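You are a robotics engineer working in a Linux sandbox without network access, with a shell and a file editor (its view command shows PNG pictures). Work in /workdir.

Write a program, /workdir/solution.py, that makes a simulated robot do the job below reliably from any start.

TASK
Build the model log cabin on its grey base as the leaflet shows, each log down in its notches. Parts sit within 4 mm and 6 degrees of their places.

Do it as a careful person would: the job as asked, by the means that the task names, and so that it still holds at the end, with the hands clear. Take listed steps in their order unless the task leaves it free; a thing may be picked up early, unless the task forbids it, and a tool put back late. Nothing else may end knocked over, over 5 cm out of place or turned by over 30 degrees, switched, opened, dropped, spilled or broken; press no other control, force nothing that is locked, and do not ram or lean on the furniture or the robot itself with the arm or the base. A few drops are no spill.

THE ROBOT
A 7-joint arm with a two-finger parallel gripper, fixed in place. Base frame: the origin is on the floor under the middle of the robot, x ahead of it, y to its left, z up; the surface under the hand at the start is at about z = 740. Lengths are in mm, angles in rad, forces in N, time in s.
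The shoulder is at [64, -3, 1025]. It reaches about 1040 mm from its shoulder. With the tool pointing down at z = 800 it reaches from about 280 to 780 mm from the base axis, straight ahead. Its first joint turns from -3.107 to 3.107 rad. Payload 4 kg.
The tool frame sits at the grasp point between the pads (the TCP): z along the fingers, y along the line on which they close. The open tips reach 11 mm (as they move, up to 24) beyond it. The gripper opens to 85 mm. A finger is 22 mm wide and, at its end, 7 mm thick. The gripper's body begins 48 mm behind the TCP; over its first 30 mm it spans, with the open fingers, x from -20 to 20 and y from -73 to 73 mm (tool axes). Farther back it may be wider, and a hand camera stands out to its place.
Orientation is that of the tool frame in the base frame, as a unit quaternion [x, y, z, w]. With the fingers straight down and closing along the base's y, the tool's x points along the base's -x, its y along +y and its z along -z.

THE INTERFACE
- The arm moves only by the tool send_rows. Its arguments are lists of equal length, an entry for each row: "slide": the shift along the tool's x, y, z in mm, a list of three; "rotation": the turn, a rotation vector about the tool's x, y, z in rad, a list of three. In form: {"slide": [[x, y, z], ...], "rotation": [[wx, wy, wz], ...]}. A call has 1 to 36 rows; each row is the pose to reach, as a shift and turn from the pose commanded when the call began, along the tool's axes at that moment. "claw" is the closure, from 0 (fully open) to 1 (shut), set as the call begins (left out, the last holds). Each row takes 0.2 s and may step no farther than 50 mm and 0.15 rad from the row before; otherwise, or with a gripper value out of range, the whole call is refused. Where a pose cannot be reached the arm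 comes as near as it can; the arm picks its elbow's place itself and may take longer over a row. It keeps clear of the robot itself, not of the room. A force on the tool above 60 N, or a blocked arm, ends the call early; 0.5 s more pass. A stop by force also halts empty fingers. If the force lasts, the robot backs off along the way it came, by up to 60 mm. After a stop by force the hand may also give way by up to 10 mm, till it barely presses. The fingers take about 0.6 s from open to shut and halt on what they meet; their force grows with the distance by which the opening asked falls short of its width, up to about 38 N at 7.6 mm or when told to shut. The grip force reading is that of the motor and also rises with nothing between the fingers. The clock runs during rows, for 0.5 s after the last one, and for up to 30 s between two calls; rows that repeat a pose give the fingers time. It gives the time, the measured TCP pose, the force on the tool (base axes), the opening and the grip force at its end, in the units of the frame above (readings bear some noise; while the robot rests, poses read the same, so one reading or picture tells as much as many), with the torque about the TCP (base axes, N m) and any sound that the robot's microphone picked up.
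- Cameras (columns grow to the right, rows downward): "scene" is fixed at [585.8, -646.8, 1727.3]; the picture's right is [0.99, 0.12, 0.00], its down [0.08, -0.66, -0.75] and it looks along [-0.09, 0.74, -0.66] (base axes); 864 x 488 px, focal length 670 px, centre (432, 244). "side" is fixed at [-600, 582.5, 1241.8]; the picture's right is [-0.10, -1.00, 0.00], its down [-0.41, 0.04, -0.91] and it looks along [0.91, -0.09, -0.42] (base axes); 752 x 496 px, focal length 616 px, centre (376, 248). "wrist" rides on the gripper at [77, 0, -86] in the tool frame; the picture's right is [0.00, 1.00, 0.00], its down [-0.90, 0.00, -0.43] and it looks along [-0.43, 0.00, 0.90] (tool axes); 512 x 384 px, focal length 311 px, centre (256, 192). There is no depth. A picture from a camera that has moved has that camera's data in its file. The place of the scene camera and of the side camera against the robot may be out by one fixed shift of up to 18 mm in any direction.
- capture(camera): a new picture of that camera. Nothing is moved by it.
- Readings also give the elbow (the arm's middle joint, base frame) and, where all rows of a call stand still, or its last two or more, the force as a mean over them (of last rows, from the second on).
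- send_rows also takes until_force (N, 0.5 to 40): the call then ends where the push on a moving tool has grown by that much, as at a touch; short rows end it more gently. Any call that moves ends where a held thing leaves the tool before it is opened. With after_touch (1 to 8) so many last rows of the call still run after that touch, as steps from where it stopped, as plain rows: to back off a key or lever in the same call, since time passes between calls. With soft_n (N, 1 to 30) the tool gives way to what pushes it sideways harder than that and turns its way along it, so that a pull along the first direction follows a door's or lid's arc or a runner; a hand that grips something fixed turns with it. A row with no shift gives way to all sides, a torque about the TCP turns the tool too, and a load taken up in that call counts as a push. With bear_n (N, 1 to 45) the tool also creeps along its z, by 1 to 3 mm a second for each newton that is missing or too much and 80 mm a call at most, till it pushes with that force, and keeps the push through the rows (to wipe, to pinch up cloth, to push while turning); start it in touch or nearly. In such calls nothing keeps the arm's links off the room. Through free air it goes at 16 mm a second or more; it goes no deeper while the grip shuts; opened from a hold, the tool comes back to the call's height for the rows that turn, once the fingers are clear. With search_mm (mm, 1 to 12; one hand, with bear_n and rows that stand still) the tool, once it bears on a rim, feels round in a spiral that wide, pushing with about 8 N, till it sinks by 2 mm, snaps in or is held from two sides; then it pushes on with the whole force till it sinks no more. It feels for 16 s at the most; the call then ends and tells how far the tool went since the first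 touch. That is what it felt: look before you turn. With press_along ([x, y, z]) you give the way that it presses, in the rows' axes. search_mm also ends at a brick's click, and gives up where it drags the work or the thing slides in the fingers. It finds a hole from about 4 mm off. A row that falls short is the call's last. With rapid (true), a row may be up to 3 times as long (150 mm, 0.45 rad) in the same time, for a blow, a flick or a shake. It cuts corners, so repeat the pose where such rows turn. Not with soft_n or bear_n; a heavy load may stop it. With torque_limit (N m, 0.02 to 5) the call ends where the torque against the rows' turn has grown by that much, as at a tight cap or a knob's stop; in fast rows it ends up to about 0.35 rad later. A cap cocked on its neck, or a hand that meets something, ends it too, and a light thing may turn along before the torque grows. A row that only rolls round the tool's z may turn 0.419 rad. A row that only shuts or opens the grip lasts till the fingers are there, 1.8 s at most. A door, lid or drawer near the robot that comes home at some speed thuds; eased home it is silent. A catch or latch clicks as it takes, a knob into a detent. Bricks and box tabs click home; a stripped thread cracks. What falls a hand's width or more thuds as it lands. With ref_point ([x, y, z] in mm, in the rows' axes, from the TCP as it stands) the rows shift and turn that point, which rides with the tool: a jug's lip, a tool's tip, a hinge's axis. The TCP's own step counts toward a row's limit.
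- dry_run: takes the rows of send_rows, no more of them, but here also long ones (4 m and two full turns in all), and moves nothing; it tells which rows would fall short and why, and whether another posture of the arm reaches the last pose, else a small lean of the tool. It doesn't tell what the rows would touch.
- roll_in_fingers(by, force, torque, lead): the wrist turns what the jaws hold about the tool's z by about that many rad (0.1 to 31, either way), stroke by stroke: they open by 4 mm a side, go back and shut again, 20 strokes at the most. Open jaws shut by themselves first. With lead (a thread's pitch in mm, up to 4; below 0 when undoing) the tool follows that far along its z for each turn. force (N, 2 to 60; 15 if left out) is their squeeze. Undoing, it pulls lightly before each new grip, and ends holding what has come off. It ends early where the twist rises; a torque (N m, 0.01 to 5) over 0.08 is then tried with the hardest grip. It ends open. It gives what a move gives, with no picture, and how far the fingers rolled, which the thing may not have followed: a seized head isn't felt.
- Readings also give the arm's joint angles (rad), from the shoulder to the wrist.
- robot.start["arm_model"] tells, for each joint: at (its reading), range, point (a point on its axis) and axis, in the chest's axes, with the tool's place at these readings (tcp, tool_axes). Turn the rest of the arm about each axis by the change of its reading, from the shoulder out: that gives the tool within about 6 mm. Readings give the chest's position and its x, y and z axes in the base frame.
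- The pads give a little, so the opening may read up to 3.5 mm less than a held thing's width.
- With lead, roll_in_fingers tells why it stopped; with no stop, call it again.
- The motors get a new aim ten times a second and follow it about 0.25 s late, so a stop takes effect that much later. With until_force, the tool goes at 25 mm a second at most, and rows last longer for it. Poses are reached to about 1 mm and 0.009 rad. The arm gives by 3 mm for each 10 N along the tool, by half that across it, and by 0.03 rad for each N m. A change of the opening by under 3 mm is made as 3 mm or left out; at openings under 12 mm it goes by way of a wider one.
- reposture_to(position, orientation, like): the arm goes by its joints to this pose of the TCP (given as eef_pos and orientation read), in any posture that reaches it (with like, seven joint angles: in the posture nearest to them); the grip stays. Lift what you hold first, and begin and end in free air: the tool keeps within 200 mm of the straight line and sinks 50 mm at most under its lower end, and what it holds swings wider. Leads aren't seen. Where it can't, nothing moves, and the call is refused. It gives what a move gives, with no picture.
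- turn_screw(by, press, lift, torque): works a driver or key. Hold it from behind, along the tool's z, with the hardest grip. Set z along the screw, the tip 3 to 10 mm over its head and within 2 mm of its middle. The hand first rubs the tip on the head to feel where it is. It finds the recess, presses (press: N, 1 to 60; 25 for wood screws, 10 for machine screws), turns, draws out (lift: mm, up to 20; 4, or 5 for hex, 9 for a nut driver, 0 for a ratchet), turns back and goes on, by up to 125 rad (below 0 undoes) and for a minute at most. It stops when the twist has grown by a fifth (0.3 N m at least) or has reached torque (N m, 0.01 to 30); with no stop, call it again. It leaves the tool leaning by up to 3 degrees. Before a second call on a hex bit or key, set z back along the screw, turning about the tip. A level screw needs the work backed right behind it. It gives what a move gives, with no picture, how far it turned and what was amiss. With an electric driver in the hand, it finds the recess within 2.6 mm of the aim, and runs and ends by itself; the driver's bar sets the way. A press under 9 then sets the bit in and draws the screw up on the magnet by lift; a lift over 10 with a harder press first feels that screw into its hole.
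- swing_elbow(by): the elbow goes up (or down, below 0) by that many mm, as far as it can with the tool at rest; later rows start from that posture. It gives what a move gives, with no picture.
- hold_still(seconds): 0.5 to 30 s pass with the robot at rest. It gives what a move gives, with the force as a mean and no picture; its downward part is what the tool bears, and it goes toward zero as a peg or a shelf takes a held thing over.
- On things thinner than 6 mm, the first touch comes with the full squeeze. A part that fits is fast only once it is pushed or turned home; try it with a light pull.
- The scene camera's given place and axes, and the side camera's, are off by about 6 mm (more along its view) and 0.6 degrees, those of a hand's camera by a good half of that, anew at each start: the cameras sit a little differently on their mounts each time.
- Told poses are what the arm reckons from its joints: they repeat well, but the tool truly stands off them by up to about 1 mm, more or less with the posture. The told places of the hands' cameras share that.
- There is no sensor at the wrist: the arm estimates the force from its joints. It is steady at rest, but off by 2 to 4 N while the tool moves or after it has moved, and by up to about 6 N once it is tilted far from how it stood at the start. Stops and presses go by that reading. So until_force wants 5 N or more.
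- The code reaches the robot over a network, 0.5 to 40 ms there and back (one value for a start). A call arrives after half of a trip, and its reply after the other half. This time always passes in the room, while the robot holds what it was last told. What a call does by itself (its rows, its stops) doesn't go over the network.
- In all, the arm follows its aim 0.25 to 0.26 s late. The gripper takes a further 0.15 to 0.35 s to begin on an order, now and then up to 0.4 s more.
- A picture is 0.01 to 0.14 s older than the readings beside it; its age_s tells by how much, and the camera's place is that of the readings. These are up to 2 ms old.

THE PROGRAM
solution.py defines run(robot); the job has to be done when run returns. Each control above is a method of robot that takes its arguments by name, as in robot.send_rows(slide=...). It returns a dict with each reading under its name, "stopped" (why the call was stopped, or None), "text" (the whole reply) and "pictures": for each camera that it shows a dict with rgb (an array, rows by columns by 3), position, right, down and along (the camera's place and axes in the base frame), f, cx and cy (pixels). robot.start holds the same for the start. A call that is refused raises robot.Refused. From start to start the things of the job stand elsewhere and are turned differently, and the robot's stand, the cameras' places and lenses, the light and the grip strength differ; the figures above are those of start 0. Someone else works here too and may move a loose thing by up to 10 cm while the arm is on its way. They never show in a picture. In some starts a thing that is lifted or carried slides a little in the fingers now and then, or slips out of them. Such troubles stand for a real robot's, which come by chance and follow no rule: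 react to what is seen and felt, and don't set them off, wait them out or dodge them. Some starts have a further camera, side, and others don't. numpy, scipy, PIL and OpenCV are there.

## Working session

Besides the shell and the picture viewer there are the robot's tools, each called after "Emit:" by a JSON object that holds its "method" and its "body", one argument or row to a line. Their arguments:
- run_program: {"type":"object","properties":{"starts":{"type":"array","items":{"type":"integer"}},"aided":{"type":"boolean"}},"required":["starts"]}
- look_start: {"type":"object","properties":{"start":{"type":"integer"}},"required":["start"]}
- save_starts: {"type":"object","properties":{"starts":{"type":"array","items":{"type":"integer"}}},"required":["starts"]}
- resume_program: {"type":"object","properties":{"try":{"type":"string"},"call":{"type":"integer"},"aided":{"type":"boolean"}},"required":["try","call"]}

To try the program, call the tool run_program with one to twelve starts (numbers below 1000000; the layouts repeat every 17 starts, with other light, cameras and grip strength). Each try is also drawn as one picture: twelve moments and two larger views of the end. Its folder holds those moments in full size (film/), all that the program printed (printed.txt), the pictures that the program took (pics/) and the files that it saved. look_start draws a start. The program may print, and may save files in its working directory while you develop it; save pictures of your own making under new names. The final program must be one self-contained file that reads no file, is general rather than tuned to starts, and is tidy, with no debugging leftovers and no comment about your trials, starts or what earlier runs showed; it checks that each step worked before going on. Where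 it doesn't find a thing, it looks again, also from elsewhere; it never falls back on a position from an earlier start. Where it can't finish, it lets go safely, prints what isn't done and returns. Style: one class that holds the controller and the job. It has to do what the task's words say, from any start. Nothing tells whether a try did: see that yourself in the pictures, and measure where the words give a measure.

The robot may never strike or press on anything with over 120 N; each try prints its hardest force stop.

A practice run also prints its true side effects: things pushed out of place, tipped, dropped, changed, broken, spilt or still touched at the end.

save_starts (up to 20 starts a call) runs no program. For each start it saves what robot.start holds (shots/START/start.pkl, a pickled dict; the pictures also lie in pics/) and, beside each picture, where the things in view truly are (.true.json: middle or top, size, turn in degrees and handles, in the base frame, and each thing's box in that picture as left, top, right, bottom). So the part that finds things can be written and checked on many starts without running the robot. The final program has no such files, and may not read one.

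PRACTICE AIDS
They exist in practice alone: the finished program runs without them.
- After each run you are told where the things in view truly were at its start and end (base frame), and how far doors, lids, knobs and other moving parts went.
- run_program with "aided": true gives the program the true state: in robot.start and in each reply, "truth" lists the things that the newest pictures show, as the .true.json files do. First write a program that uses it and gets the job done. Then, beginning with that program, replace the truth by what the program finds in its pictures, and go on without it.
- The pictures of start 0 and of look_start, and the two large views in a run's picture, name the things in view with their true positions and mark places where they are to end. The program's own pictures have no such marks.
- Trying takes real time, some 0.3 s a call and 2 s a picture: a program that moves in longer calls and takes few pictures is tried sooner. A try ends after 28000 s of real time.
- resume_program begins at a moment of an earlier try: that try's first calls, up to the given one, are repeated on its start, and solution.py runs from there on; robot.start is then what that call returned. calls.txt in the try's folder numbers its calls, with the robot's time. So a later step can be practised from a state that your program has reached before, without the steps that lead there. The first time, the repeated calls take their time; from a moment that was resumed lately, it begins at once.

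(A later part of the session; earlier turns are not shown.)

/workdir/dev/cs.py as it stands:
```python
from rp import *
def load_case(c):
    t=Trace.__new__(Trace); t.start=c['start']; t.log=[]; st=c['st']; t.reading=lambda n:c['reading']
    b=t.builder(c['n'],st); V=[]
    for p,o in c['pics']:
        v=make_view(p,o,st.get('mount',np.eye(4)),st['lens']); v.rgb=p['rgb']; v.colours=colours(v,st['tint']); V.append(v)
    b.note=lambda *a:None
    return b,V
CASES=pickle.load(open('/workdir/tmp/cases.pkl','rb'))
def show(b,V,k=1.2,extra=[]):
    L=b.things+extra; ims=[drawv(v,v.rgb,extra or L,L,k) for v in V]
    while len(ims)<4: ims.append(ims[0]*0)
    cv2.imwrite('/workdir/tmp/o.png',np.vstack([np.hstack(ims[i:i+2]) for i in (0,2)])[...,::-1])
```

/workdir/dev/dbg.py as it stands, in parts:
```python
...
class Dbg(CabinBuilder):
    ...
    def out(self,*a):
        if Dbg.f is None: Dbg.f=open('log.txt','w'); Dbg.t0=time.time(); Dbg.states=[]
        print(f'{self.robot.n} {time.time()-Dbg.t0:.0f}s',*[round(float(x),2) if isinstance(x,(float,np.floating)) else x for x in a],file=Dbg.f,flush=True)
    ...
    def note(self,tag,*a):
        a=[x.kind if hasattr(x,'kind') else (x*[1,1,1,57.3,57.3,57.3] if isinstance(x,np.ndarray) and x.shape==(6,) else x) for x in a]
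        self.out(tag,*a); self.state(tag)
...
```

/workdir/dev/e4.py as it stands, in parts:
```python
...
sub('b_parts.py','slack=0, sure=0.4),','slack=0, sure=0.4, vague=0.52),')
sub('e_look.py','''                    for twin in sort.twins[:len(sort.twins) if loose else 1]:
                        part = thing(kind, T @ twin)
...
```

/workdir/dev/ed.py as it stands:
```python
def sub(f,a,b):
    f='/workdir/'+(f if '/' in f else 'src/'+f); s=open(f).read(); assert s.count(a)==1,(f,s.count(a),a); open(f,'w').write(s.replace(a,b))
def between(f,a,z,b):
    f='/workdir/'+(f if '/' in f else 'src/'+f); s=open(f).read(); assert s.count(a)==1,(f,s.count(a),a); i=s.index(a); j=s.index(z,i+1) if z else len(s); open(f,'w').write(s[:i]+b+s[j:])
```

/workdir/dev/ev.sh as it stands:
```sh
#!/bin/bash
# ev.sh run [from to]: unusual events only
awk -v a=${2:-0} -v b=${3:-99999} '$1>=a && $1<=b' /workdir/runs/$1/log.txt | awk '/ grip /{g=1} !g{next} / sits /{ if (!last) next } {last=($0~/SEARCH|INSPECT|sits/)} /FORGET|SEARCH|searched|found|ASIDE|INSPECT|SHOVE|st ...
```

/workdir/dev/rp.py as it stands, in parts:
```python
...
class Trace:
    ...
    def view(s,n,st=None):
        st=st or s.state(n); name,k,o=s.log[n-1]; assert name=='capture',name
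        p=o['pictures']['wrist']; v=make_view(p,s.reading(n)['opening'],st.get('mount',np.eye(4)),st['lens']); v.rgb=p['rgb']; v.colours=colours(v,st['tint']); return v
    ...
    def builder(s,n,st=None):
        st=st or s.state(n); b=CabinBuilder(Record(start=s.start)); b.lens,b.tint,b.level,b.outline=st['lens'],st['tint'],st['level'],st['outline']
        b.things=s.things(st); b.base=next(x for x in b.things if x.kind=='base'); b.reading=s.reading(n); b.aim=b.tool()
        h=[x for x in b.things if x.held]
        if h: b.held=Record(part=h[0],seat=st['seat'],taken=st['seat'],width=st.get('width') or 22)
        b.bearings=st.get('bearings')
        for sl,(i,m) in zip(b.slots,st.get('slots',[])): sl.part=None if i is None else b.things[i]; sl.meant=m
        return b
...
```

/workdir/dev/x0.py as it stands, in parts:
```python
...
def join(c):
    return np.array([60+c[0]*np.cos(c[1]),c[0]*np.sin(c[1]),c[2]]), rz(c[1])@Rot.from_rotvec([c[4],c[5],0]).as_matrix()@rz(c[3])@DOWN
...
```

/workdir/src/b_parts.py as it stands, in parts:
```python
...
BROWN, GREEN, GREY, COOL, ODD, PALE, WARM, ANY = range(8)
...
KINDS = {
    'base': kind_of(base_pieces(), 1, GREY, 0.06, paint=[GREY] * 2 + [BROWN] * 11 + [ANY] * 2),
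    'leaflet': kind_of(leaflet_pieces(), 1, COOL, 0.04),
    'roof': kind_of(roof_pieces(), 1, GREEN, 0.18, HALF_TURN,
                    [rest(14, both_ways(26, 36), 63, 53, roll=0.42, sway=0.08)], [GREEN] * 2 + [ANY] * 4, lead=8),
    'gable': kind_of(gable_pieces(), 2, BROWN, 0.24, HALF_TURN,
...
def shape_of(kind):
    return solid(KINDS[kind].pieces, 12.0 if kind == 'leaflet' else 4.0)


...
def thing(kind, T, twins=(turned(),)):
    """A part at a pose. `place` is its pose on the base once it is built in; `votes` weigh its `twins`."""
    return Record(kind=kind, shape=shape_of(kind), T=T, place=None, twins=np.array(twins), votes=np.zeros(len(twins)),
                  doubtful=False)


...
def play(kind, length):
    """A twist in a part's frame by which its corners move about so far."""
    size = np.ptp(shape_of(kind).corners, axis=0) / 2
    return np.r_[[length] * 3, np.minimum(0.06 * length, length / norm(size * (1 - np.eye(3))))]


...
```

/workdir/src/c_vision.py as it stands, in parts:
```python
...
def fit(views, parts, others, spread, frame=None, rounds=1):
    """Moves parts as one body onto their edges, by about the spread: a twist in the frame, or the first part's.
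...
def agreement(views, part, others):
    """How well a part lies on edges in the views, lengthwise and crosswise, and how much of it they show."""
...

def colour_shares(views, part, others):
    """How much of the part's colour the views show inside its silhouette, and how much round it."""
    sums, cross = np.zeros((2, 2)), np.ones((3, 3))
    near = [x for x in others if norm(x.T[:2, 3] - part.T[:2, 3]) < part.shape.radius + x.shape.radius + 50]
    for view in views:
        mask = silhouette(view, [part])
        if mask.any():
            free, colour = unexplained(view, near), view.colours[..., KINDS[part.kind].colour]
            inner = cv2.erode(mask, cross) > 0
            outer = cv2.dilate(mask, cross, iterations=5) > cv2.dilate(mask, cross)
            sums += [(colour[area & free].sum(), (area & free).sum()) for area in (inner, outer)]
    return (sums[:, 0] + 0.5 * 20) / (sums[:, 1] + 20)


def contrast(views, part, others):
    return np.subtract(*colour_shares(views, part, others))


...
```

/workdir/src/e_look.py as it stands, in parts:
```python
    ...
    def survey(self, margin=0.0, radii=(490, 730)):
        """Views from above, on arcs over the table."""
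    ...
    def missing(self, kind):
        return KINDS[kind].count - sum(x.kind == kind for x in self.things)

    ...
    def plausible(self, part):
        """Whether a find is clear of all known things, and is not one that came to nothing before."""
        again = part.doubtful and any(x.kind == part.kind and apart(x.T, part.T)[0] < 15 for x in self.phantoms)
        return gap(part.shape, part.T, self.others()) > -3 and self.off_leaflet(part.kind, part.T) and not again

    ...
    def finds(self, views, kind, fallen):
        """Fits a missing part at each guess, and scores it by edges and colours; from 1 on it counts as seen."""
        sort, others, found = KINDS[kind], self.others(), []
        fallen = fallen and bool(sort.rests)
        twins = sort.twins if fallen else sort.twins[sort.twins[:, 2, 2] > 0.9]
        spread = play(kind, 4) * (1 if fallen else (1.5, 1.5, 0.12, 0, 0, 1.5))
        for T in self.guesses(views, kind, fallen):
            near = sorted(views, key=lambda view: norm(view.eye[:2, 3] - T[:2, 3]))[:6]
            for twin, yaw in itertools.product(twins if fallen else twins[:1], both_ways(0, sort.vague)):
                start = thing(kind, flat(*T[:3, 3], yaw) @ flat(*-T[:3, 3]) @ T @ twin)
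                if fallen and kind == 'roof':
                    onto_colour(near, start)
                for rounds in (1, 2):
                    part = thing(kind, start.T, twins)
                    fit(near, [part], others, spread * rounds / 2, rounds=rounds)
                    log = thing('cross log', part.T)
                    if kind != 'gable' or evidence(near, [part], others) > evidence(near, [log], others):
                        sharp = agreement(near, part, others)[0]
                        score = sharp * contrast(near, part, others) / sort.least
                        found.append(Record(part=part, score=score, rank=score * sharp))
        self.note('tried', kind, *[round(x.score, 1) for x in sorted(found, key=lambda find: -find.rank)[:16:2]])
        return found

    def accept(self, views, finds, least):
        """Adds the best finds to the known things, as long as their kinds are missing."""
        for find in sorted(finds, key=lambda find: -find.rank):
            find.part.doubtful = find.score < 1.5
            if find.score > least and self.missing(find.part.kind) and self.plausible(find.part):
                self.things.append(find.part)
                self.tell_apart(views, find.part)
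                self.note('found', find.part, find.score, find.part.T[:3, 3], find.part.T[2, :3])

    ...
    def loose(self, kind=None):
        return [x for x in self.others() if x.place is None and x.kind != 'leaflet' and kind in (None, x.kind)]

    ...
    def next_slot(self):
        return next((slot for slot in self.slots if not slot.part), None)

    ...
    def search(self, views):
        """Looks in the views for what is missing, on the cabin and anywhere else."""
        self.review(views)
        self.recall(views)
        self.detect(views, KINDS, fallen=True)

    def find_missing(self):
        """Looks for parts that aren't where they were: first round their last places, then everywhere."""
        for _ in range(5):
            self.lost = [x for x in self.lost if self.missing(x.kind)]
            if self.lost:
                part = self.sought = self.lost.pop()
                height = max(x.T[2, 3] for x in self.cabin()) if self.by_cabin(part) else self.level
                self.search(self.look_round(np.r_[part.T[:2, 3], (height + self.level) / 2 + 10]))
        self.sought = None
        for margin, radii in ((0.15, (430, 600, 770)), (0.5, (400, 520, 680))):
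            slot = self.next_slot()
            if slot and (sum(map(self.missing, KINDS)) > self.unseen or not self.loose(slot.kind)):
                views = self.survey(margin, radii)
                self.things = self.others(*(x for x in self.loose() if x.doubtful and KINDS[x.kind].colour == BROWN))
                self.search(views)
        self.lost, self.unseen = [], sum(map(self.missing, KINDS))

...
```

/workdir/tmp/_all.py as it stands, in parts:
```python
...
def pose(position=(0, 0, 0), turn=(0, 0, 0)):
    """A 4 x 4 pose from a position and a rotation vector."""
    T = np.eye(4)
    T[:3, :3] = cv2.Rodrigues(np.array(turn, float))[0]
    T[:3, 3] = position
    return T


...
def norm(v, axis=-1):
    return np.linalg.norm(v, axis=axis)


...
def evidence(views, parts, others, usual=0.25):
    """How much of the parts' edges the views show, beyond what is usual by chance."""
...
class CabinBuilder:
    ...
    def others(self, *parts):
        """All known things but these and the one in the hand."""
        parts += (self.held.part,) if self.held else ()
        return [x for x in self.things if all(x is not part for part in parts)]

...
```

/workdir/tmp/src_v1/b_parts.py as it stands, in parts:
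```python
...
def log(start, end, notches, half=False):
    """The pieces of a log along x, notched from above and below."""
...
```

Emit:
{"method": "run_program", "body": {
  "starts": [110,119,120,122,124,126,129,131],
  "aided": true
}}

```text
start 110: the program ran to its end; ended at 667 s after 412 calls; force stops 0; side effects: none; picture: runs/029_start110/film.png
truly, at the start (base frame, mm): cabin base middle [562.0, 102.0, 752.0], turned -97.0 degrees; cabin door middle [426.0, -9.0, 767.0], turned -100.0 degrees; cross log middle [389.0, 210.0, 751.0], turned -63.0 degrees; cross log middle [438.0, 333.0, 751.0], turned 0.0 degrees; long log middle [380.0, -111.0, 751.0], turned -90.0 degrees; short log middle [375.0, -355.0, 751.0], turned -23.0 degrees; short log middle [566.0, -316.0, 751.0], turned 115.0 degrees; cross log middle [416.0, 382.0, 751.0], turned 3.0 degrees; cross log middle [410.0, 474.0, 751.0], turned -28.0 degrees; long log middle [422.0, -150.0, 751.0], turned -90.0 degrees; short log middle [468.0, -232.0, 751.0], turned -82.0 degrees; short log middle [726.0, 5.0, 751.0], turned -104.0 degrees; cross log middle [613.0, 528.0, 751.0], turned -34.0 degrees; cross log middle [483.0, 609.0, 751.0], turned 78.0 degrees; long log middle [577.0, -140.0, 751.0], turned -93.0 degrees; long log middle [524.0, -149.0, 751.0], turned -96.0 degrees
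truly, at the end (base frame, mm): cabin base middle [562.0, 102.0, 752.0], turned -97.0 degrees; cabin door middle [521.0, 107.0, 781.0], turned -97.0 degrees; cross log middle [576.0, 171.0, 765.0], turned 174.0 degrees; cross log middle [561.0, 32.0, 765.0], turned -6.0 degrees; long log middle [521.0, 106.0, 820.0], turned 83.0 degrees; short log middle [514.0, 48.0, 798.0], turned -97.0 degrees; short log middle [528.0, 166.0, 798.0], turned 83.0 degrees; cross log middle [577.0, 171.0, 787.0], turned -7.0 degrees; cross log middle [561.0, 32.0, 787.0], turned -7.0 degrees; long log middle [617.0, 95.0, 820.0], turned 83.0 degrees; short log middle [514.0, 48.0, 776.0], turned -97.0 degrees; short log middle [528.0, 166.0, 776.0], turned 83.0 degrees; cross log middle [560.0, 32.0, 809.0], turned -6.0 degrees; cross log middle [577.0, 171.0, 809.0], turned -7.0 degrees; long log middle [616.0, 96.0, 776.0], turned 83.0 degrees; long log middle [616.0, 96.0, 798.0], turned 83.0 degrees
The cabin is built.

start 119: the program ran to its end; ended at 728 s after 421 calls; force stops 0; side effects: none; picture: runs/029_start119/film.png
truly, at the start (base frame, mm): cabin base middle [448.0, 519.0, 752.0], turned -45.0 degrees; cabin door middle [336.0, 424.0, 767.0], turned -39.0 degrees; cross log middle [216.0, 511.0, 751.0], turned -135.0 degrees; cross log middle [206.0, 590.0, 751.0], turned 42.0 degrees; long log middle [454.0, 205.0, 751.0], turned 125.0 degrees; short log middle [781.0, 212.0, 751.0], turned -148.0 degrees; short log middle [566.0, 262.0, 751.0], turned -10.0 degrees; cross log middle [120.0, 590.0, 751.0], turned -140.0 degrees; cross log middle [83.0, 635.0, 751.0], turned 44.0 degrees; long log middle [494.0, 251.0, 751.0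], turned -44.0 degrees; short log middle [548.0, 118.0, 751.0], turned -136.0 degrees; short log middle [698.0, 160.0, 751.0], turned -76.0 degrees; cross log middle [70.0, 701.0, 751.0], turned 49.0 degrees; cross log middle [31.0, 822.0, 751.0], turned -110.0 degrees; long log middle [624.0, 372.0, 751.0], turned 136.0 degrees; long log middle [725.0, 69.0, 751.0], turned -145.0 degrees
truly, at the end (base frame, mm): cabin base middle [448.0, 519.0, 752.0], turned -45.0 degrees; cabin door middle [419.0, 489.0, 781.0], turned -45.0 degrees; cross log middle [403.0, 573.0, 765.0], turned -135.0 degrees; cross log middle [502.0, 474.0, 765.0], turned 45.0 degrees; long log middle [419.0, 488.0, 820.0], turned -45.0 degrees; short log middle [461.0, 447.0, 798.0], turned -45.0 degrees; short log middle [376.0, 531.0, 776.0], turned 135.0 degrees; cross log middle [403.0, 572.0, 787.0], turned -135.0 degrees; cross log middle [503.0, 473.0, 787.0], turned 45.0 degrees; long log middle [487.0, 557.0, 798.0], turned 135.0 degrees; short log middle [461.0, 447.0, 776.0], turned -45.0 degrees; short log middle [377.0, 531.0, 798.0], turned 135.0 degrees; cross log middle [403.0, 572.0, 809.0], turned 45.0 degrees; cross log middle [503.0, 473.0, 809.0], turned -135.0 degrees; long log middle [486.0, 557.0, 776.0], turned -45.0 degrees; long log middle [487.0, 556.0, 820.0], turned 135.0 degrees
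The cabin is built.

start 120: the program ran to its end; ended at 637 s after 389 calls; force stops 0; side effects: none; picture: runs/029_start120/film.png
truly, at the start (base frame, mm): cabin base middle [492.0, 355.0, 752.0], turned -39.0 degrees; cabin door middle [368.0, 245.0, 767.0], turned -73.0 degrees; cross log middle [216.0, 674.0, 751.0], turned 146.0 degrees; cross log middle [230.0, 353.0, 751.0], turned 67.0 degrees; long log middle [544.0, -34.0, 751.0], turned -52.0 degrees; short log middle [811.0, -116.0, 751.0], turned -153.0 degrees; short log middle [660.0, -115.0, 751.0], turned -159.0 degrees; cross log middle [176.0, 417.0, 751.0], turned 51.0 degrees; cross log middle [31.0, 640.0, 751.0], turned 176.0 degrees; long log middle [546.0, 51.0, 751.0], turned -45.0 degrees; short log middle [767.0, -38.0, 751.0], turned 53.0 degrees; short log middle [881.0, 6.0, 751.0], turned -13.0 degrees; cross log middle [128.0, 534.0, 751.0], turned 49.0 degrees; cross log middle [62.0, 543.0, 751.0], turned 45.0 degrees; long log middle [595.0, 87.0, 751.0], turned -43.0 degrees; long log middle [611.0, 134.0, 751.0], turned -43.0 degrees
truly, at the end (base frame, mm): cabin base middle [492.0, 355.0, 752.0], turned -39.0 degrees; cabin door middle [465.0, 322.0, 781.0], turned 141.0 degrees; cross log middle [550.0, 316.0, 787.0], turned 51.0 degrees; cross log middle [441.0, 403.0, 765.0], turned 51.0 degrees; long log middle [525.0, 397.0, 820.0], turned -39.0 degrees; short log middle [511.0, 285.0, 798.0], turned -39.0 degrees; short log middle [512.0, 285.0, 776.0], turned -39.0 degrees; cross log middle [550.0, 316.0, 765.0], turned 51.0 degrees; cross log middle [549.0, 316.0, 809.0], turned 51.0 degrees; long log middle [465.0, 323.0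, 820.0], turned -39.0 degrees; short log middle [420.0, 359.0, 776.0], turned 142.0 degrees; short log middle [419.0, 360.0, 798.0], turned 141.0 degrees; cross log middle [441.0, 404.0, 787.0], turned 52.0 degrees; cross log middle [441.0, 404.0, 809.0], turned 51.0 degrees; long log middle [525.0, 398.0, 798.0], turned -39.0 degrees; long log middle [526.0, 397.0, 776.0], turned -39.0 degrees
The cabin is built.

start 122: the program ran to its end; ended at 629 s after 384 calls; force stops 0; side effects: none; picture: runs/029_start122/film.png
truly, at the start (base frame, mm): cabin base middle [709.0, 25.0, 752.0], turned -4.0 degrees; cabin door middle [528.0, -94.0, 767.0], turned -108.0 degrees; cross log middle [529.0, 166.0, 751.0], turned 0.0 degrees; cross log middle [541.0, 226.0, 751.0], turned 174.0 degrees; long log middle [450.0, -279.0, 751.0], turned -88.0 degrees; short log middle [485.0, -441.0, 751.0], turned -57.0 degrees; short log middle [614.0, -470.0, 751.0], turned -108.0 degrees; cross log middle [550.0, 281.0, 751.0], turned -8.0 degrees; cross log middle [548.0, 358.0, 751.0], turned 168.0 degrees; long log middle [503.0, -252.0, 751.0], turned -91.0 degrees; short log middle [724.0, -321.0, 751.0], turned 99.0 degrees; short log middle [499.0, -569.0, 751.0], turned 174.0 degrees; cross log middle [486.0, 529.0, 751.0], turned -46.0 degrees; cross log middle [625.0, 523.0, 751.0], turned -114.0 degrees; long log middle [578.0, -298.0, 751.0], turned -90.0 degrees; long log middle [627.0, -274.0, 751.0], turned -86.0 degrees
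truly, at the end (base frame, mm): cabin base middle [709.0, 25.0, 752.0], turned -4.0 degrees; cabin door middle [705.0, -17.0, 781.0], turned 175.0 degrees; cross log middle [639.0, 37.0, 765.0], turned 86.0 degrees; cross log middle [779.0, 25.0, 765.0], turned 86.0 degrees; long log middle [712.0, 79.0, 820.0], turned -4.0 degrees; short log middle [765.0, -21.0, 798.0], turned -4.0 degrees; short log middle [764.0, -21.0, 776.0], turned -4.0 degrees; cross log middle [639.0, 37.0, 787.0], turned 86.0 degrees; cross log middle [778.0, 26.0, 787.0], turned -94.0 degrees; long log middle [712.0, 79.0, 798.0], turned -4.0 degrees; short log middle [647.0, -12.0, 776.0], turned 176.0 degrees; short log middle [646.0, -12.0, 798.0], turned 175.0 degrees; cross log middle [778.0, 26.0, 809.0], turned -94.0 degrees; cross log middle [639.0, 37.0, 809.0], turned -94.0 degrees; long log middle [705.0, -16.0, 820.0], turned -4.0 degrees; long log middle [712.0, 79.0, 776.0], turned -4.0 degrees
The cabin is built.

start 124: the program ran to its end; ended at 760 s after 428 calls; force stops 0; side effects: none; picture: runs/029_start124/film.png
truly, at the start (base frame, mm): cabin base middle [437.0, 513.0, 752.0], turned 150.0 degrees; cabin door middle [357.0, 307.0, 767.0], turned -22.0 degrees; cross log middle [170.0, 488.0, 751.0], turned 48.0 degrees; cross log middle [138.0, 527.0, 751.0], turned 40.0 degrees; long log middle [445.0, 140.0, 751.0], turned -45.0 degrees; short log middle [853.0, 225.0, 751.0], turned 136.0 degrees; short log middle [659.0, -7.0, 751.0], turned 82.0 degrees; cross log middle [82.0, 563.0, 751.0], turned 47.0 degrees; cross log middle [70.0, 617.0, 751.0], turned 46.0 degrees; long log middle [475.0, 192.0, 751.0], turned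 -45.0 degrees; short log middle [698.0, 231.0, 751.0], turned -38.0 degrees; short log middle [562.0, 28.0, 751.0], turned -72.0 degrees; cross log middle [8.0, 645.0, 751.0], turned 33.0 degrees; cross log middle [-54.0, 760.0, 751.0], turned -25.0 degrees; long log middle [529.0, 231.0, 751.0], turned -48.0 degrees; long log middle [552.0, 269.0, 751.0], turned -45.0 degrees
truly, at the end (base frame, mm): cabin base middle [437.0, 513.0, 752.0], turned 150.0 degrees; cabin door middle [458.0, 549.0, 781.0], turned -30.0 degrees; cross log middle [495.0, 473.0, 765.0], turned 60.0 degrees; cross log middle [374.0, 543.0, 765.0], turned 60.0 degrees; long log middle [410.0, 466.0, 798.0], turned -30.0 degrees; short log middle [407.0, 579.0, 798.0], turned 150.0 degrees; short log middle [510.0, 519.0, 798.0], turned -30.0 degrees; cross log middle [495.0, 473.0, 787.0], turned 60.0 degrees; cross log middle [374.0, 543.0, 787.0], turned 60.0 degrees; long log middle [410.0, 466.0, 776.0], turned -30.0 degrees; short log middle [510.0, 519.0, 776.0], turned -30.0 degrees; short log middle [407.0, 579.0, 776.0], turned 150.0 degrees; cross log middle [495.0, 473.0, 809.0], turned 60.0 degrees; cross log middle [374.0, 543.0, 809.0], turned -120.0 degrees; long log middle [458.0, 549.0, 820.0], turned -30.0 degrees; long log middle [410.0, 466.0, 820.0], turned -30.0 degrees
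The cabin is built.

start 126: the program ran to its end; ended at 640 s after 385 calls; force stops 0; side effects: none; picture: runs/029_start126/film.png
truly, at the start (base frame, mm): cabin base middle [570.0, 422.0, 752.0], turned -46.0 degrees; cabin door middle [443.0, 273.0, 767.0], turned -40.0 degrees; cross log middle [375.0, 467.0, 751.0], turned 43.0 degrees; cross log middle [316.0, 483.0, 751.0], turned 41.0 degrees; long log middle [614.0, 51.0, 751.0], turned -46.0 degrees; short log middle [725.0, -61.0, 751.0], turned 153.0 degrees; short log middle [842.0, -51.0, 751.0], turned 7.0 degrees; cross log middle [280.0, 522.0, 751.0], turned 50.0 degrees; cross log middle [305.0, 616.0, 751.0], turned 41.0 degrees; long log middle [636.0, 107.0, 751.0], turned -45.0 degrees; short log middle [842.0, 75.0, 751.0], turned 154.0 degrees; short log middle [794.0, 30.0, 751.0], turned 158.0 degrees; cross log middle [168.0, 620.0, 751.0], turned 26.0 degrees; cross log middle [92.0, 690.0, 751.0], turned 62.0 degrees; long log middle [650.0, 163.0, 751.0], turned -50.0 degrees; long log middle [718.0, 191.0, 751.0], turned -48.0 degrees
truly, at the end (base frame, mm): cabin base middle [570.0, 422.0, 752.0], turned -46.0 degrees; cabin door middle [540.0, 393.0, 781.0], turned -46.0 degrees; cross log middle [527.0, 477.0, 765.0], turned 44.0 degrees; cross log middle [623.0, 376.0, 765.0], turned 44.0 degrees; long log middle [610.0, 460.0, 820.0], turned 133.0 degrees; short log middle [500.0, 436.0, 776.0], turned 134.0 degrees; short log middle [581.0, 351.0, 798.0], turned -46.0 degrees; cross log middle [527.0, 477.0, 787.0], turned 44.0 degrees; cross log middle [623.0, 376.0, 787.0], turned 43.0 degrees; long log middle [540.0, 394.0, 820.0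], turned -46.0 degrees; short log middle [581.0, 351.0, 776.0], turned -47.0 degrees; short log middle [499.0, 437.0, 798.0], turned 134.0 degrees; cross log middle [527.0, 478.0, 809.0], turned 44.0 degrees; cross log middle [623.0, 376.0, 809.0], turned 44.0 degrees; long log middle [610.0, 460.0, 798.0], turned 134.0 degrees; long log middle [610.0, 459.0, 776.0], turned 134.0 degrees
The cabin is built.

start 129: the program ran to its end; ended at 834 s after 540 calls; force stops 0; side effects: none; picture: runs/029_start129/film.png
truly, at the start (base frame, mm): cabin base middle [388.0, 442.0, 752.0], turned 46.0 degrees; cabin door middle [349.0, 248.0, 767.0], turned -48.0 degrees; cross log middle [172.0, 434.0, 751.0], turned 46.0 degrees; cross log middle [113.0, 464.0, 751.0], turned 42.0 degrees; long log middle [398.0, 109.0, 751.0], turned 127.0 degrees; short log middle [721.0, 32.0, 751.0], turned -130.0 degrees; short log middle [556.0, -23.0, 751.0], turned -55.0 degrees; cross log middle [203.0, 555.0, 751.0], turned -44.0 degrees; cross log middle [78.0, 490.0, 751.0], turned 44.0 degrees; long log middle [472.0, 135.0, 751.0], turned -47.0 degrees; short log middle [625.0, 71.0, 751.0], turned -122.0 degrees; short log middle [797.0, 230.0, 751.0], turned -70.0 degrees; cross log middle [42.0, 569.0, 751.0], turned 59.0 degrees; cross log middle [-41.0, 671.0, 751.0], turned 64.0 degrees; long log middle [480.0, 207.0, 751.0], turned -41.0 degrees; long log middle [547.0, 218.0, 751.0], turned -40.0 degrees
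truly, at the end (base frame, mm): cabin base middle [388.0, 442.0, 752.0], turned 46.0 degrees; cabin door middle [418.0, 414.0, 781.0], turned 47.0 degrees; cross log middle [336.0, 396.0, 765.0], turned 137.0 degrees; cross log middle [335.0, 396.0, 809.0], turned 137.0 degrees; long log middle [419.0, 414.0, 820.0], turned -133.0 degrees; short log middle [378.0, 371.0, 798.0], turned -133.0 degrees; short log middle [460.0, 457.0, 776.0], turned 47.0 degrees; cross log middle [432.0, 497.0, 765.0], turned -43.0 degrees; cross log middle [431.0, 497.0, 809.0], turned 137.0 degrees; long log middle [472.0, 135.0, 751.0], turned -47.0 degrees; short log middle [377.0, 370.0, 776.0], turned -134.0 degrees; short log middle [458.0, 457.0, 798.0], turned 47.0 degrees; cross log middle [335.0, 396.0, 787.0], turned 137.0 degrees; cross log middle [431.0, 497.0, 787.0], turned 136.0 degrees; long log middle [349.0, 479.0, 776.0], turned 47.0 degrees; long log middle [348.0, 480.0, 798.0], turned 47.0 degrees
Not finished: no long log is to be found. Not in place: long log (step 7), gable (step 8), gable (step 8), beam (step 9), roof (step 10), chimney (step 11).

start 131: the program ran to its end; ended at 706 s after 428 calls; force stops 0; side effects: none; picture: runs/029_start131/film.png
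truly, at the start (base frame, mm): cabin base middle [509.0, 446.0, 752.0], turned -47.0 degrees; cabin door middle [435.0, 332.0, 767.0], turned -61.0 degrees; cross log middle [299.0, 485.0, 751.0], turned 41.0 degrees; cross log middle [275.0, 534.0, 751.0], turned 41.0 degrees; long log middle [545.0, 118.0, 751.0], turned -45.0 degrees; short log middle [654.0, 8.0, 751.0], turned -59.0 degrees; short log middle [761.0, 88.0, 751.0], turned -150.0 degrees; cross log middle [222.0, 558.0, 751.0], turned 47.0 degrees; cross log middle [161.0, 570.0, 751.0], turned 45.0 degrees; long log middle [575.0, 168.0, 751.0], turned -43.0 degrees; short log middle [763.0, 12.0, 751.0], turned 34.0 degrees; short log middle [736.0, 414.0, 751.0], turned 5.0 degrees; cross log middle [134.0, 639.0, 751.0], turned 51.0 degrees; cross log middle [76.0, 659.0, 751.0], turned -134.0 degrees; long log middle [633.0, 197.0, 751.0], turned -36.0 degrees; long log middle [698.0, 240.0, 751.0], turned 139.0 degrees
truly, at the end (base frame, mm): cabin base middle [509.0, 446.0, 752.0], turned -47.0 degrees; cabin door middle [478.0, 418.0, 781.0], turned -47.0 degrees; cross log middle [466.0, 501.0, 765.0], turned 43.0 degrees; cross log middle [562.0, 399.0, 765.0], turned 43.0 degrees; long log middle [550.0, 482.0, 820.0], turned 133.0 degrees; short log middle [438.0, 461.0, 798.0], turned 133.0 degrees; short log middle [519.0, 374.0, 776.0], turned -47.0 degrees; cross log middle [466.0, 501.0, 787.0], turned 43.0 degrees; cross log middle [562.0, 399.0, 787.0], turned 43.0 degrees; long log middle [479.0, 417.0, 820.0], turned 133.0 degrees; short log middle [520.0, 373.0, 798.0], turned -47.0 degrees; short log middle [438.0, 460.0, 776.0], turned 133.0 degrees; cross log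 middle [467.0, 501.0, 809.0], turned 42.0 degrees; cross log middle [563.0, 398.0, 809.0], turned -137.0 degrees; long log middle [549.0, 482.0, 798.0], turned 133.0 degrees; long log middle [549.0, 482.0, 776.0], turned -47.0 degrees
The cabin is built.
```

```bash
cd /workdir/dev && grep -n -E "tried|found" ../runs/029_start129/log.txt | cut -c1-150 | head -90; ./ev.sh 029_start129 | head -60
```

```text
2:30 38s tried base 3.8 1.5 0.9 0.7 0.7 0.3 0.3 0.2
3:30 38s found base 3.82 [380.62 441.   739.84] [0. 0. 1.]
4:30 52s tried leaflet 5.2 0.9 0.4 0.2 0.2 0.2 0.1 0.1
5:30 52s found leaflet 5.15 [570.55 525.16 740.05] [ 0. -0.  1.]
6:30 71s tried roof 2.3 0.3 0.3 0.2 0.2 0.1 0.1 0.1
7:30 71s found roof 2.33 [252.77 737.   739.6 ] [ 0. -0.  1.]
8:40 123s tried leaflet 3.2 0.4 0.3 0.3 0.1 0.1 0.1 0.1
9:40 123s found leaflet 3.18 [573.52 526.41 739.3 ] [0. 0. 1.]
10:40 151s tried roof 2.9 0.3 0.3 0.2 0.2 0.1 0.1 0.1
11:40 151s found roof 2.89 [253.15 740.3  739.77] [0. 0. 1.]
12:40 174s tried gable 1.9 1.5 1.6 0.6
13:40 174s found gable 1.94 [627.06 363.04 750.61] [ 0. -0.  1.]
14:40 174s found gable 1.55 [486.64 119.46 750.41] [0. 0. 1.]
15:40 198s tried long log 2.0 1.8 1.6 1.3 1.2 1.1 0.9 0.7
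16:40 198s found long log 2.04 [398.2  107.99 750.44] [-0. -0.  1.]
17:40 198s found long log 1.77 [547.14 217.01 750.85] [0. 0. 1.]
18:40 198s found long log 1.58 [479.62 205.9  750.62] [ 0. -0.  1.]
19:40 223s tried cross log 2.0 2.0 1.9 1.9 1.9 1.9 1.0 0.9
20:40 223s found cross log 2.05 [ 42.1  566.97 750.79] [-0.  0.  1.]
21:40 223s found cross log 2.0 [ 78.22 488.01 750.65] [-0. -0.  1.]
22:40 223s found cross log 1.93 [113.6  462.11 750.59] [-0.  0.  1.]
23:40 223s found cross log 1.87 [203.17 553.32 750.63] [0. 0. 1.]
24:40 223s found cross log 1.88 [-40.32 668.1  750.61] [ 0. -0.  1.]
25:40 223s found cross log 1.81 [172.37 431.82 750.58] [-0.  0.  1.]
26:40 238s tried short log 2.1 2.0 1.9 2.0 1.9 1.9 1.9 1.7
27:40 238s found short log 2.08 [625.14  70.55 750.48] [-0.  0.  1.]
28:40 239s found short log 1.99 [721.02  31.95 750.33] [0. 0. 1.]
29:40 239s found short log 1.97 [555.34 -23.31 750.38] [-0.  0.  1.]
30:40 239s found short log 1.86 [796.95 229.26 750.3 ] [-0.  0.  1.]
31:40 256s tried long log 0.8 0.7 0.4 0.3 0.1 0.1 0.1 0.0
32:40 279s tried beam 1.8 0.4 0.2 0.4 0.3 0.1 -0.0 -0.1
33:40 279s found beam 1.82 [227.5  297.15 745.34] [ 0. -0.  1.]
34:40 311s tried door 1.9 1.9 1.9 1.9 1.9 0.9 0.9 0.5
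35:40 311s found door 1.94 [348.3  245.65 766.46] [-0. -0.  1.]
36:40 334s tried chimney 1.8 1.8 1.7 1.7 1.7 1.6 1.4 1.0
37:40 334s found chimney 1.76 [479.76 335.19 759.37] [-0. -0.  1.]
40:90 412s tried long log 0.6 0.6 0.6 0.6 0.6 0.5 0.5 0.5
47:161 518s tried long log 0.6 0.6 0.6 0.6 0.6 0.6 0.6 0.5
147:308 687s tried long log 0.7 0.5 0.5 0.5 0.4 0.4 0.4 0.3
208:401 802s tried long log 0.5 0.4 0.4 0.4 0.4 0.3 0.3 0.3
224:467 875s tried long log 0.6 0.6 0.6 0.6 0.5 0.5 0.5 0.5
234:539 950s tried long log 0.6 0.6 0.6 0.6 0.6 0.6 0.6 0.6
241:    raise RuntimeError(f'no {slot.kind} is to be found')
242:RuntimeError: no long log is to be found
300 FORGET cross log [431.08 496.43 787.98]
308 SEARCH 4 ['long log', 'cross log']
308 searched ['long log']
393 FORGET cross log [429.66 497.04 810.71]
401 SEARCH 4 ['long log', 'cross log']
401 searched ['long log']
467 SEARCH 24 ['long log']
467 searched ['long log']
539 SEARCH 33 ['long log']
539 searched ['long log']
540 end [-0.93 -0.76 -3.74 5.2 1.89 -0.29] 739.31 834.1 ['long log']
```

View /workdir/runs/029_start129/film.png

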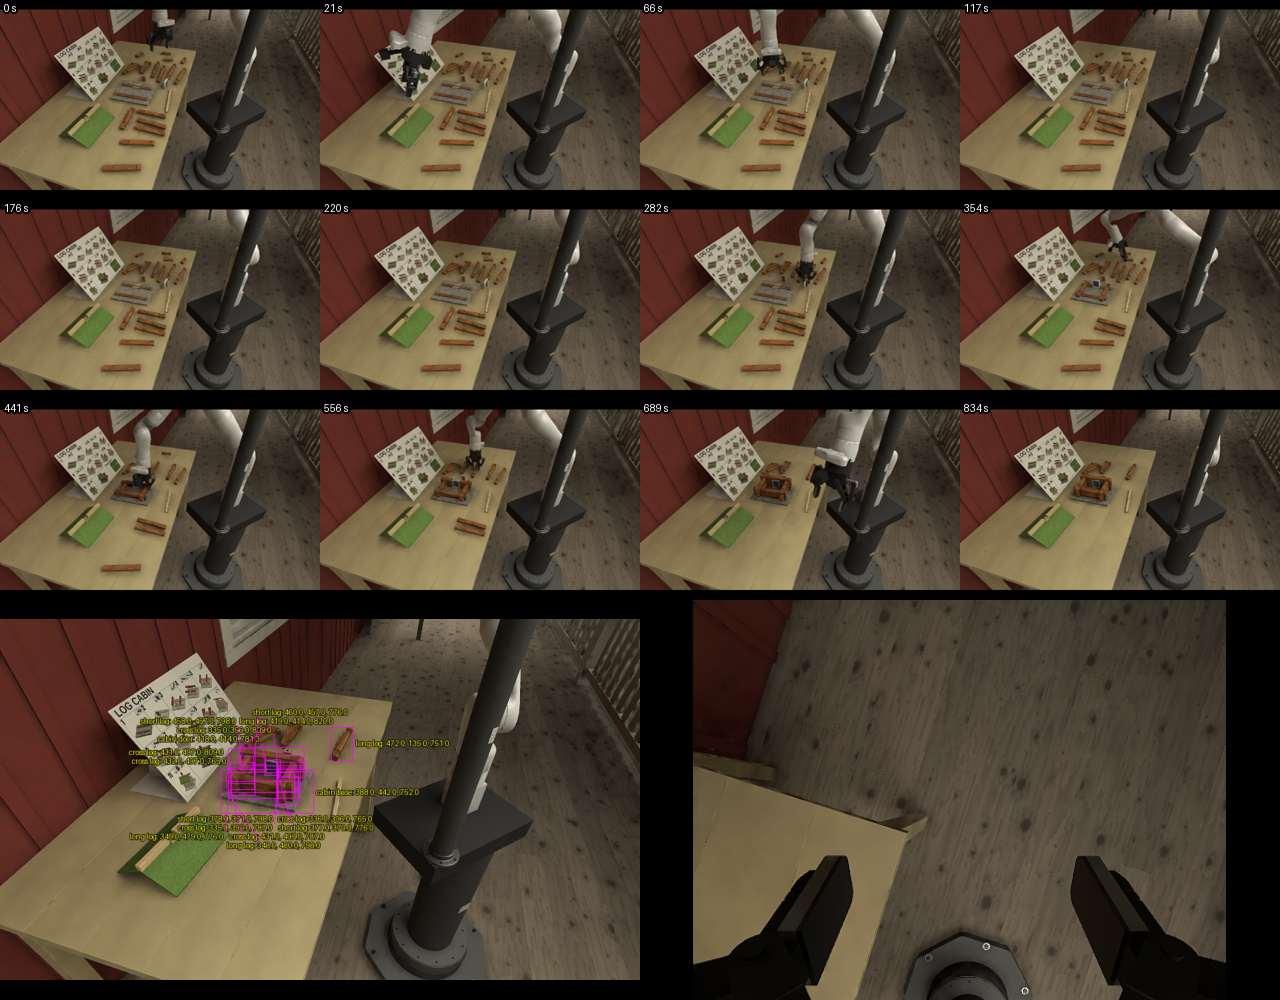

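```bash
cd /workdir/dev && cat t46.py; cat t55.py; cat lib.py | head -30
```

```text
from rp import *
from multiprocessing import Pool
def one(run):
    t=Trace(run); st=[s for s in t.states if s['tag']=='tried']; n0=st[0]['n']; st=[s for s in st if s['n']>n0][0]; n=st['n']
    b=t.builder(n,st); b.things=[b.base]; out=[]; t0=time.time()
    views=[t.view(i,st) for i in range(2,n+1) if t.log[i-1][0]=='capture' and 'wrist' in t.log[i-1][2]['pictures']]
    b.find_table(views)
    b.note=lambda *a: out.append(a)
    b.detect(views,KINDS)
    T=[x for x in truth(int(run.split('start')[1])) if 'log' in x['name'] or 'door' in x['name']]
    far=max(min([norm(np.array(x['centre'][:2])-y.T[:2,3]) for y in b.things if y.kind in x['name']] or [999]) for x in T)
    low={}
    for a in out:
        if a[0]=='found': low[a[1].kind]=min(low.get(a[1].kind,9),a[2])
    return f"{run} {len(b.things)} far {far:.1f} t {time.time()-t0:.0f} "+' '.join(f"{k[:4]} {v:.1f}" for k,v in low.items())
if __name__=='__main__':
    [print(r,flush=True) for r in Pool(2).imap(one,sys.argv[1:])]
from cs import *
from multiprocessing import Pool
def one(c):
    b,V=load_case(c); b.sought=thing(c['kind'],c['last']); n=len(b.things); t0=time.time()
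    old=list(b.things); out=[]
    b.note=lambda *a: out.append(a) if a[0] in('tried',) and a[1]==c['kind'] else None
    b.search(V); new=[x for x in b.things if all(x is not y for y in old)]
    return f"{c['run']} {c['n']} {c['kind']} t{time.time()-t0:.0f} {out[0][2:5] if out else ''} "+' ; '.join(f"{x.kind} {'ADOPT' if x.place is not None else ''} d={min([norm(x.T[:3,3]-t) for t in c['truth']],default=-1):.0f}" for x in new).replace('np.float64','')
if __name__=='__main__':
    for r in Pool(2).imap(one,CASES): print(r.replace('np.float64',''),flush=True)
import os; os.environ["OMP_NUM_THREADS"]=os.environ["OPENBLAS_NUM_THREADS"]="1"
import sys,pickle,time,json,glob; sys.path.insert(0,'/workdir/dev')
open('/workdir/tmp/_all.py','w').write(''.join(open(f).read() for f in sorted(glob.glob('/workdir/src/[a-y]_*.py'))))
exec(compile(open('/workdir/tmp/_all.py').read(),'/workdir/tmp/_all.py','exec'))
from mont import mont
cv2.setNumThreads(0); np.set_printoptions(suppress=True,precision=2,linewidth=170)
def drawv(view,rgb,parts,others=None,k=2):
    im=cv2.resize(rgb,None,fx=k,fy=k,interpolation=cv2.INTER_CUBIC)
    im=np.clip(255*(im/230.)**.8,0,255).astype(np.uint8)
    for e in all_edges([view],parts,parts if others is None else others):
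        r,w=nearest_edge(e,2)
        for u,t,rr,ww in zip(e.pixel,e.tangent,r,w):
            p=(u+.5)*k-.5; cv2.line(im,tuple(np.round((p-t*k*.6)*16).astype(int)),tuple(np.round((p+t*k*.6)*16).astype(int)),(0,255,255) if abs(rr)<.9 and ww>.15 else (255,0,255),1,cv2.LINE_AA,4)
    return im
def truth(k):
    T={}
    for f in glob.glob(f'/workdir/shots/{k%17}/pics/*.true.json'):
        for t in json.load(open(f))['things']: T[(t['name'],tuple(t['centre']))]=t
    return list(T.values())
def load(fn,calib=True):
    pics,n,start=pickle.load(open(fn,'rb'))[:3]
    b=CabinBuilder(Record(start=start)); A=[make_view(p,o,np.eye(4)) for p,o in pics]
    for v,(p,o) in zip(A,pics): v.rgb=p['rgb']
    V=A[:n]; b.find_table(V); b.detect(V,('base','leaflet','roof')); close=A[n:n+5]
    for v in close: v.colours=colours(v,b.tint)
    b.base=b.things[0]
    useful = close + sorted(V, key=lambda view: norm(view.eye[:2, 3] - b.base.T[:2, 3]))[:5]
    for _ in range(3):
        b.lens=calibrate(useful,b.base,b.lens)
        for v in A: v.eye=v.told@b.lens
```

```bash
cd /workdir/dev && nproc; cat > t66.py <<'EOF'
from rp import *
from multiprocessing import Pool
def one(run):
    t=Trace(run); st=[s for s in t.states if s['tag']=='found']; n0=st[0]['n']; st=[s for s in st if s['n']>n0]; n=st[0]['n']; st=[s for s in st if s['n']==n][-1]
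    b=t.builder(n,st); out=[run]
    views=[t.view(i,st) for i in range(2,n+1) if t.log[i-1][0]=='capture' and 'wrist' in t.log[i-1][2]['pictures']]
    B=[x for x in b.things if KINDS[x.kind].colour==BROWN]
    for i,x in enumerate(B):
        near=sorted(views,key=lambda v:norm(v.eye[:2,3]-x.T[:2,3]))[:6]; others=[y for y in b.things if KINDS[y.kind].colour!=BROWN]+B[:i]
        own=evidence(near,[x],others); half=x.shape.corners[:,0].max(); r=[]
        for k in ('cross log','long log','gable'):
            if k!=x.kind:
                e=[]
                for s in(1,-1):
                    y=thing(k,x.T@pose((s*(shape_of(k).corners[:,0].max()-half),0,0))); e0=evidence(near,[y],others)
                    e.append(e0)
                r.append(f'{k[:4]} {max(e):.0f}')
        out.append(f'   {x.kind:10s} {x.T[:2,3].round()} own {own:.0f} '+' '.join(r))
    return '\n'.join(out)
if __name__=='__main__':
    [print(r,flush=True) for r in Pool(2).imap(one,sys.argv[1:])]
EOF
python t66.py 029_start129 027_start110 029_start126
```

```text
2
029_start129
   gable      [627. 363.] own 146 cros 71 long 41
   gable      [487. 119.] own 99 cros 98 long 122
   long log   [398. 108.] own 151 cros 108 gabl 56
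   long log   [547. 217.] own 197 cros 139 gabl 89
   long log   [480. 206.] own 154 cros 105 gabl 78
   cross log  [ 42. 567.] own 206 long 146 gabl 102
   cross log  [ 78. 488.] own 153 long 127 gabl 87
   cross log  [114. 462.] own 121 long 93 gabl 80
   cross log  [203. 553.] own 172 long 133 gabl 94
   cross log  [-40. 668.] own 139 long 95 gabl 76
   cross log  [172. 432.] own 125 long 90 gabl 73
   short log  [625.  71.] own 102 cros 20 long -19 gabl -49
   short log  [721.  32.] own 70 cros -0 long -28 gabl -22
   short log  [555. -23.] own 81 cros 38 long 22 gabl -2
   short log  [797. 229.] own 89 cros 8 long -11 gabl -11
027_start110
   gable      [ 578. -444.] own 301 cros 145 long 111
   gable      [ 726. -130.] own 198 cros 105 long 66
   long log   [ 381. -110.] own 205 cros 133 gabl 74
   long log   [ 578. -138.] own 273 cros 190 gabl 160
   long log   [ 525. -147.] own 262 cros 177 gabl 192
   long log   [414. 383.] own 149 cros 132 gabl 68
   cross log  [438. 334.] own 179 long 149 gabl 109
   cross log  [390. 211.] own 158 long 122 gabl 85
   cross log  [613. 530.] own 172 long 133 gabl 117
   cross log  [483. 610.] own 178 long 149 gabl 128
   cross log  [410. 475.] own 214 long 158 gabl 105
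   short log  [ 567. -314.] own 103 cros 17 long -21 gabl -16
   short log  [726.   7.] own 67 cros 23 long 9 gabl 27
   short log  [ 375. -354.] own 90 cros 57 long 37 gabl 26
   short log  [ 469. -231.] own 72 cros 30 long 25 gabl 6
029_start126
   gable      [726. 270.] own 162 cros 92 long 74
   gable      [873. 180.] own 136 cros 60 long 38
   long log   [652. 163.] own 253 cros 177 gabl 97
   long log   [638. 107.] own 275 cros 190 gabl 148
   long log   [720. 191.] own 234 cros 159 gabl 135
   long log   [615.  51.] own 277 cros 174 gabl 140
   cross log  [ 92. 690.] own 186 long 148 gabl 142
   cross log  [169. 620.] own 209 long 133 gabl 128
   cross log  [376. 467.] own 208 long 153 gabl 121
   cross log  [281. 522.] own 209 long 150 gabl 121
   cross log  [317. 483.] own 203 long 160 gabl 117
   cross log  [306. 616.] own 232 long 189 gabl 144
   short log  [844. -52.] own 55 cros 6 long -11 gabl -15
   short log  [726. -61.] own 107 cros 36 long 18 gabl 7
   short log  [796.  29.] own 118 cros 83 long 67 gabl 53
   short log  [844.  75.] own 74 cros 23 long 4 gabl -2
```

```bash
cd /workdir/dev && python - <<'EOF'
from ed import *
sub('c_vision.py','''def colour_shares(views, part, others):''','''def outdone(views, part, others):
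    """Whether the edges show a log of another kind, with one end at the same place, better than a brown part."""
    for kind, end in itertools.product(('cross log', 'long log'), (1, -1)):
        if kind != part.kind and KINDS[part.kind].colour == BROWN:
            longer = shape_of(kind).corners[:, 0].max() - part.shape.corners[:, 0].max()
            rival = thing(kind, part.T @ pose((end * longer, 0, 0)))
            fit(views, [rival], others, play(kind, 1), rounds=0)
            if evidence(views, [rival], others) > evidence(views, [part], others):
                return True
    return False


def colour_shares(views, part, others):''')
between('e_look.py','''                    log = thing('cross log', part.T)''','''        self.note('tried',''','''                    sharp = agreement(near, part, others)[0]
                    score = sharp * contrast(near, part, others) / sort.least
                    found.append(Record(part=part, views=near, score=score, rank=score * sharp))
''')
sub('e_look.py','''            if find.score > least and self.missing(find.part.kind) and self.plausible(find.part):
''','''            if (find.score > least and self.missing(find.part.kind) and self.plausible(find.part)
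                    and not outdone(find.views, find.part, self.others())):
''')
between('e_look.py','''        for margin, radii in ((0.15, (430, 600, 770)), (0.5, (400, 520, 680))):''','''        self.lost, self.unseen = [],''','''        for margin, radii, last in ((0.15, (430, 600, 770), False), (0.5, (400, 520, 680), True)):
            slot = self.next_slot()
            stuck = slot and not self.loose(slot.kind)
            if stuck or slot and sum(map(self.missing, KINDS)) > self.unseen:
                views = self.survey(margin, radii)
                brown = [x for x in self.loose() if KINDS[x.kind].colour == BROWN]
                self.things = self.others(*(x for x in brown if x.doubtful or stuck and last))
                self.search(views)
''')
EOF
sed -n '/def finds/,/def detect/p;/def find_missing/,/def see_held/p' ../src/e_look.py; time python t55.py
```

```text
    def finds(self, views, kind, fallen):
        """Fits a missing part at each guess, and scores it by edges and colours; from 1 on it counts as seen."""
        sort, others, found = KINDS[kind], self.others(), []
        fallen = fallen and bool(sort.rests)
        twins = sort.twins if fallen else sort.twins[sort.twins[:, 2, 2] > 0.9]
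        spread = play(kind, 4) * (1 if fallen else (1.5, 1.5, 0.12, 0, 0, 1.5))
        for T in self.guesses(views, kind, fallen):
            near = sorted(views, key=lambda view: norm(view.eye[:2, 3] - T[:2, 3]))[:6]
            for twin, yaw in itertools.product(twins if fallen else twins[:1], both_ways(0, sort.vague)):
                start = thing(kind, flat(*T[:3, 3], yaw) @ flat(*-T[:3, 3]) @ T @ twin)
                if fallen and kind == 'roof':
                    onto_colour(near, start)
                for rounds in (1, 2):
                    part = thing(kind, start.T, twins)
                    fit(near, [part], others, spread * rounds / 2, rounds=rounds)
                    sharp = agreement(near, part, others)[0]
                    score = sharp * contrast(near, part, others) / sort.least
                    found.append(Record(part=part, views=near, score=score, rank=score * sharp))
        self.note('tried', kind, *[round(x.score, 1) for x in sorted(found, key=lambda find: -find.rank)[:16:2]])
        return found

    def accept(self, views, finds, least):
        """Adds the best finds to the known things, as long as their kinds are missing."""
        for find in sorted(finds, key=lambda find: -find.rank):
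            find.part.doubtful = find.score < 1.5
            if (find.score > least and self.missing(find.part.kind) and self.plausible(find.part)
                    and not outdone(find.views, find.part, self.others())):
                self.things.append(find.part)
                self.tell_apart(views, find.part)
                self.note('found', find.part, find.score, find.part.T[:3, 3], find.part.T[2, :3])

    def detect(self, views, kinds, fallen=False):
    def find_missing(self):
        """Looks for parts that aren't where they were: first round their last places, then everywhere."""
        for _ in range(5):
            self.lost = [x for x in self.lost if self.missing(x.kind)]
            if self.lost:
                part = self.sought = self.lost.pop()
                height = max(x.T[2, 3] for x in self.cabin()) if self.by_cabin(part) else self.level
                self.search(self.look_round(np.r_[part.T[:2, 3], (height + self.level) / 2 + 10]))
        self.sought = None
        for margin, radii, last in ((0.15, (430, 600, 770), False), (0.5, (400, 520, 680), True)):
            slot = self.next_slot()
            stuck = slot and not self.loose(slot.kind)
            if stuck or slot and sum(map(self.missing, KINDS)) > self.unseen:
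                views = self.survey(margin, radii)
                brown = [x for x in self.loose() if KINDS[x.kind].colour == BROWN]
                self.things = self.others(*(x for x in brown if x.doubtful or stuck and last))
                self.search(views)
        self.lost, self.unseen = [], sum(map(self.missing, KINDS))

    def see_held(self, view, roll=0.0):
022_start1 81 cross log t1  cross log ADOPT d=1
022_start1 230 short log t37 ((1.3), (1.3), (1.2)) short log  d=1
022_start1 369 short log t43 ((1.3), (1.3), (1.1)) short log  d=1 ; beam  d=193
022_start1 686 short log t42 ((1.3), (1.2), (1.1)) short log ADOPT d=1
022_start1 826 door t52 ((0.5), (0.5), (0.4)) short log  d=28 ; beam  d=185
022_start1 902 short log t43 ((1.3), (1.3), (1.2)) beam  d=212
022_start5 60 door t33 ((3.0), (3.0), (2.9)) door  d=2
022_start13 150 long log t29 ((1.9), (1.9), (1.8)) long log  d=1
022_start13 206 long log t1  long log ADOPT d=1
022_start13 226 cross log t2  cross log ADOPT d=1
022_start13 332 long log t36 ((1.9), (1.8), (1.5)) long log  d=2
022_start13 416 cross log t34 ((2.2), (2.2), (2.1)) cross log  d=2 ; beam  d=92
022_start13 485 cross log t34 ((1.5), (1.5), (1.5)) cross log  d=1
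021_start30 398 roof t35 ((2.7), (2.7), (2.7)) roof  d=-1
021_start30 414 beam t25 ((1.5), (1.4), (1.2)) 
021_start30 488 beam t25 ((3.6), (1.9), (1.5)) beam  d=-1
021_start30 705 cross log t79 ((1.0), (0.9), (0.4)) gable  d=28 ; beam  d=89
021_start30 859 gable t48 ((1.6), (1.6), (1.6)) gable  d=-1 ; beam  d=-1
021_start30 867 beam t21 ((1.7), (1.0), (0.7)) beam  d=-1
012_start8 133 cross log t24 ((2.4), (2.4), (2.4)) cross log  d=1
012_start8 231 long log t24 ((1.9), (1.9), (1.9)) long log  d=1
012_start13 406 long log t1  long log ADOPT d=1
012_start13 423 cross log t24 ((2.1), (2.1), (2.1)) cross log  d=1
012_start13 579 long log t27 ((2.3), (2.3), (2.2)) long log  d=1
012_start13 645 beam t13 ((2.4), (2.4), (2.3)) beam  d=-1
012_start9 146 long log t1  long log ADOPT d=1
012_start9 179 cross log t23 ((2.3), (2.3), (1.7)) cross log  d=0
012_start9 260 long log t2  long log ADOPT d=1
012_start9 350 gable t2  gable ADOPT d=-1
015_start30 165 cross log t21 ((2.3), (2.3), (2.3)) cross log  d=1
015_start30 423 chimney t3  chimney ADOPT d=-1
real	6m37.299s
user	13m1.531s
sys	0m1.905s
```

```bash
cd /workdir/dev && sed -e 's/^def one(c):/import cs,lib\nlib.outdone=cs.outdone=lambda *a: False\ndef one(c):/' -e "s/imap(one,CASES)/imap(one,[c for c in CASES if c['n'] in (826,902,414,705,867)])/" t55.py > t67.py && time python t67.py
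```

```text
022_start1 826 door t44 ((0.5), (0.5), (0.4)) short log  d=28 ; beam  d=185
022_start1 902 short log t34 ((1.3), (1.3), (1.2)) beam  d=212
021_start30 414 beam t20 ((1.5), (1.4), (1.2)) 
021_start30 705 cross log t69 ((1.0), (0.9), (0.4)) gable  d=28 ; beam  d=89
021_start30 867 beam t17 ((1.7), (1.0), (0.7)) beam  d=-1
real	1m54.347s
user	3m4.303s
sys	0m0.924s
```

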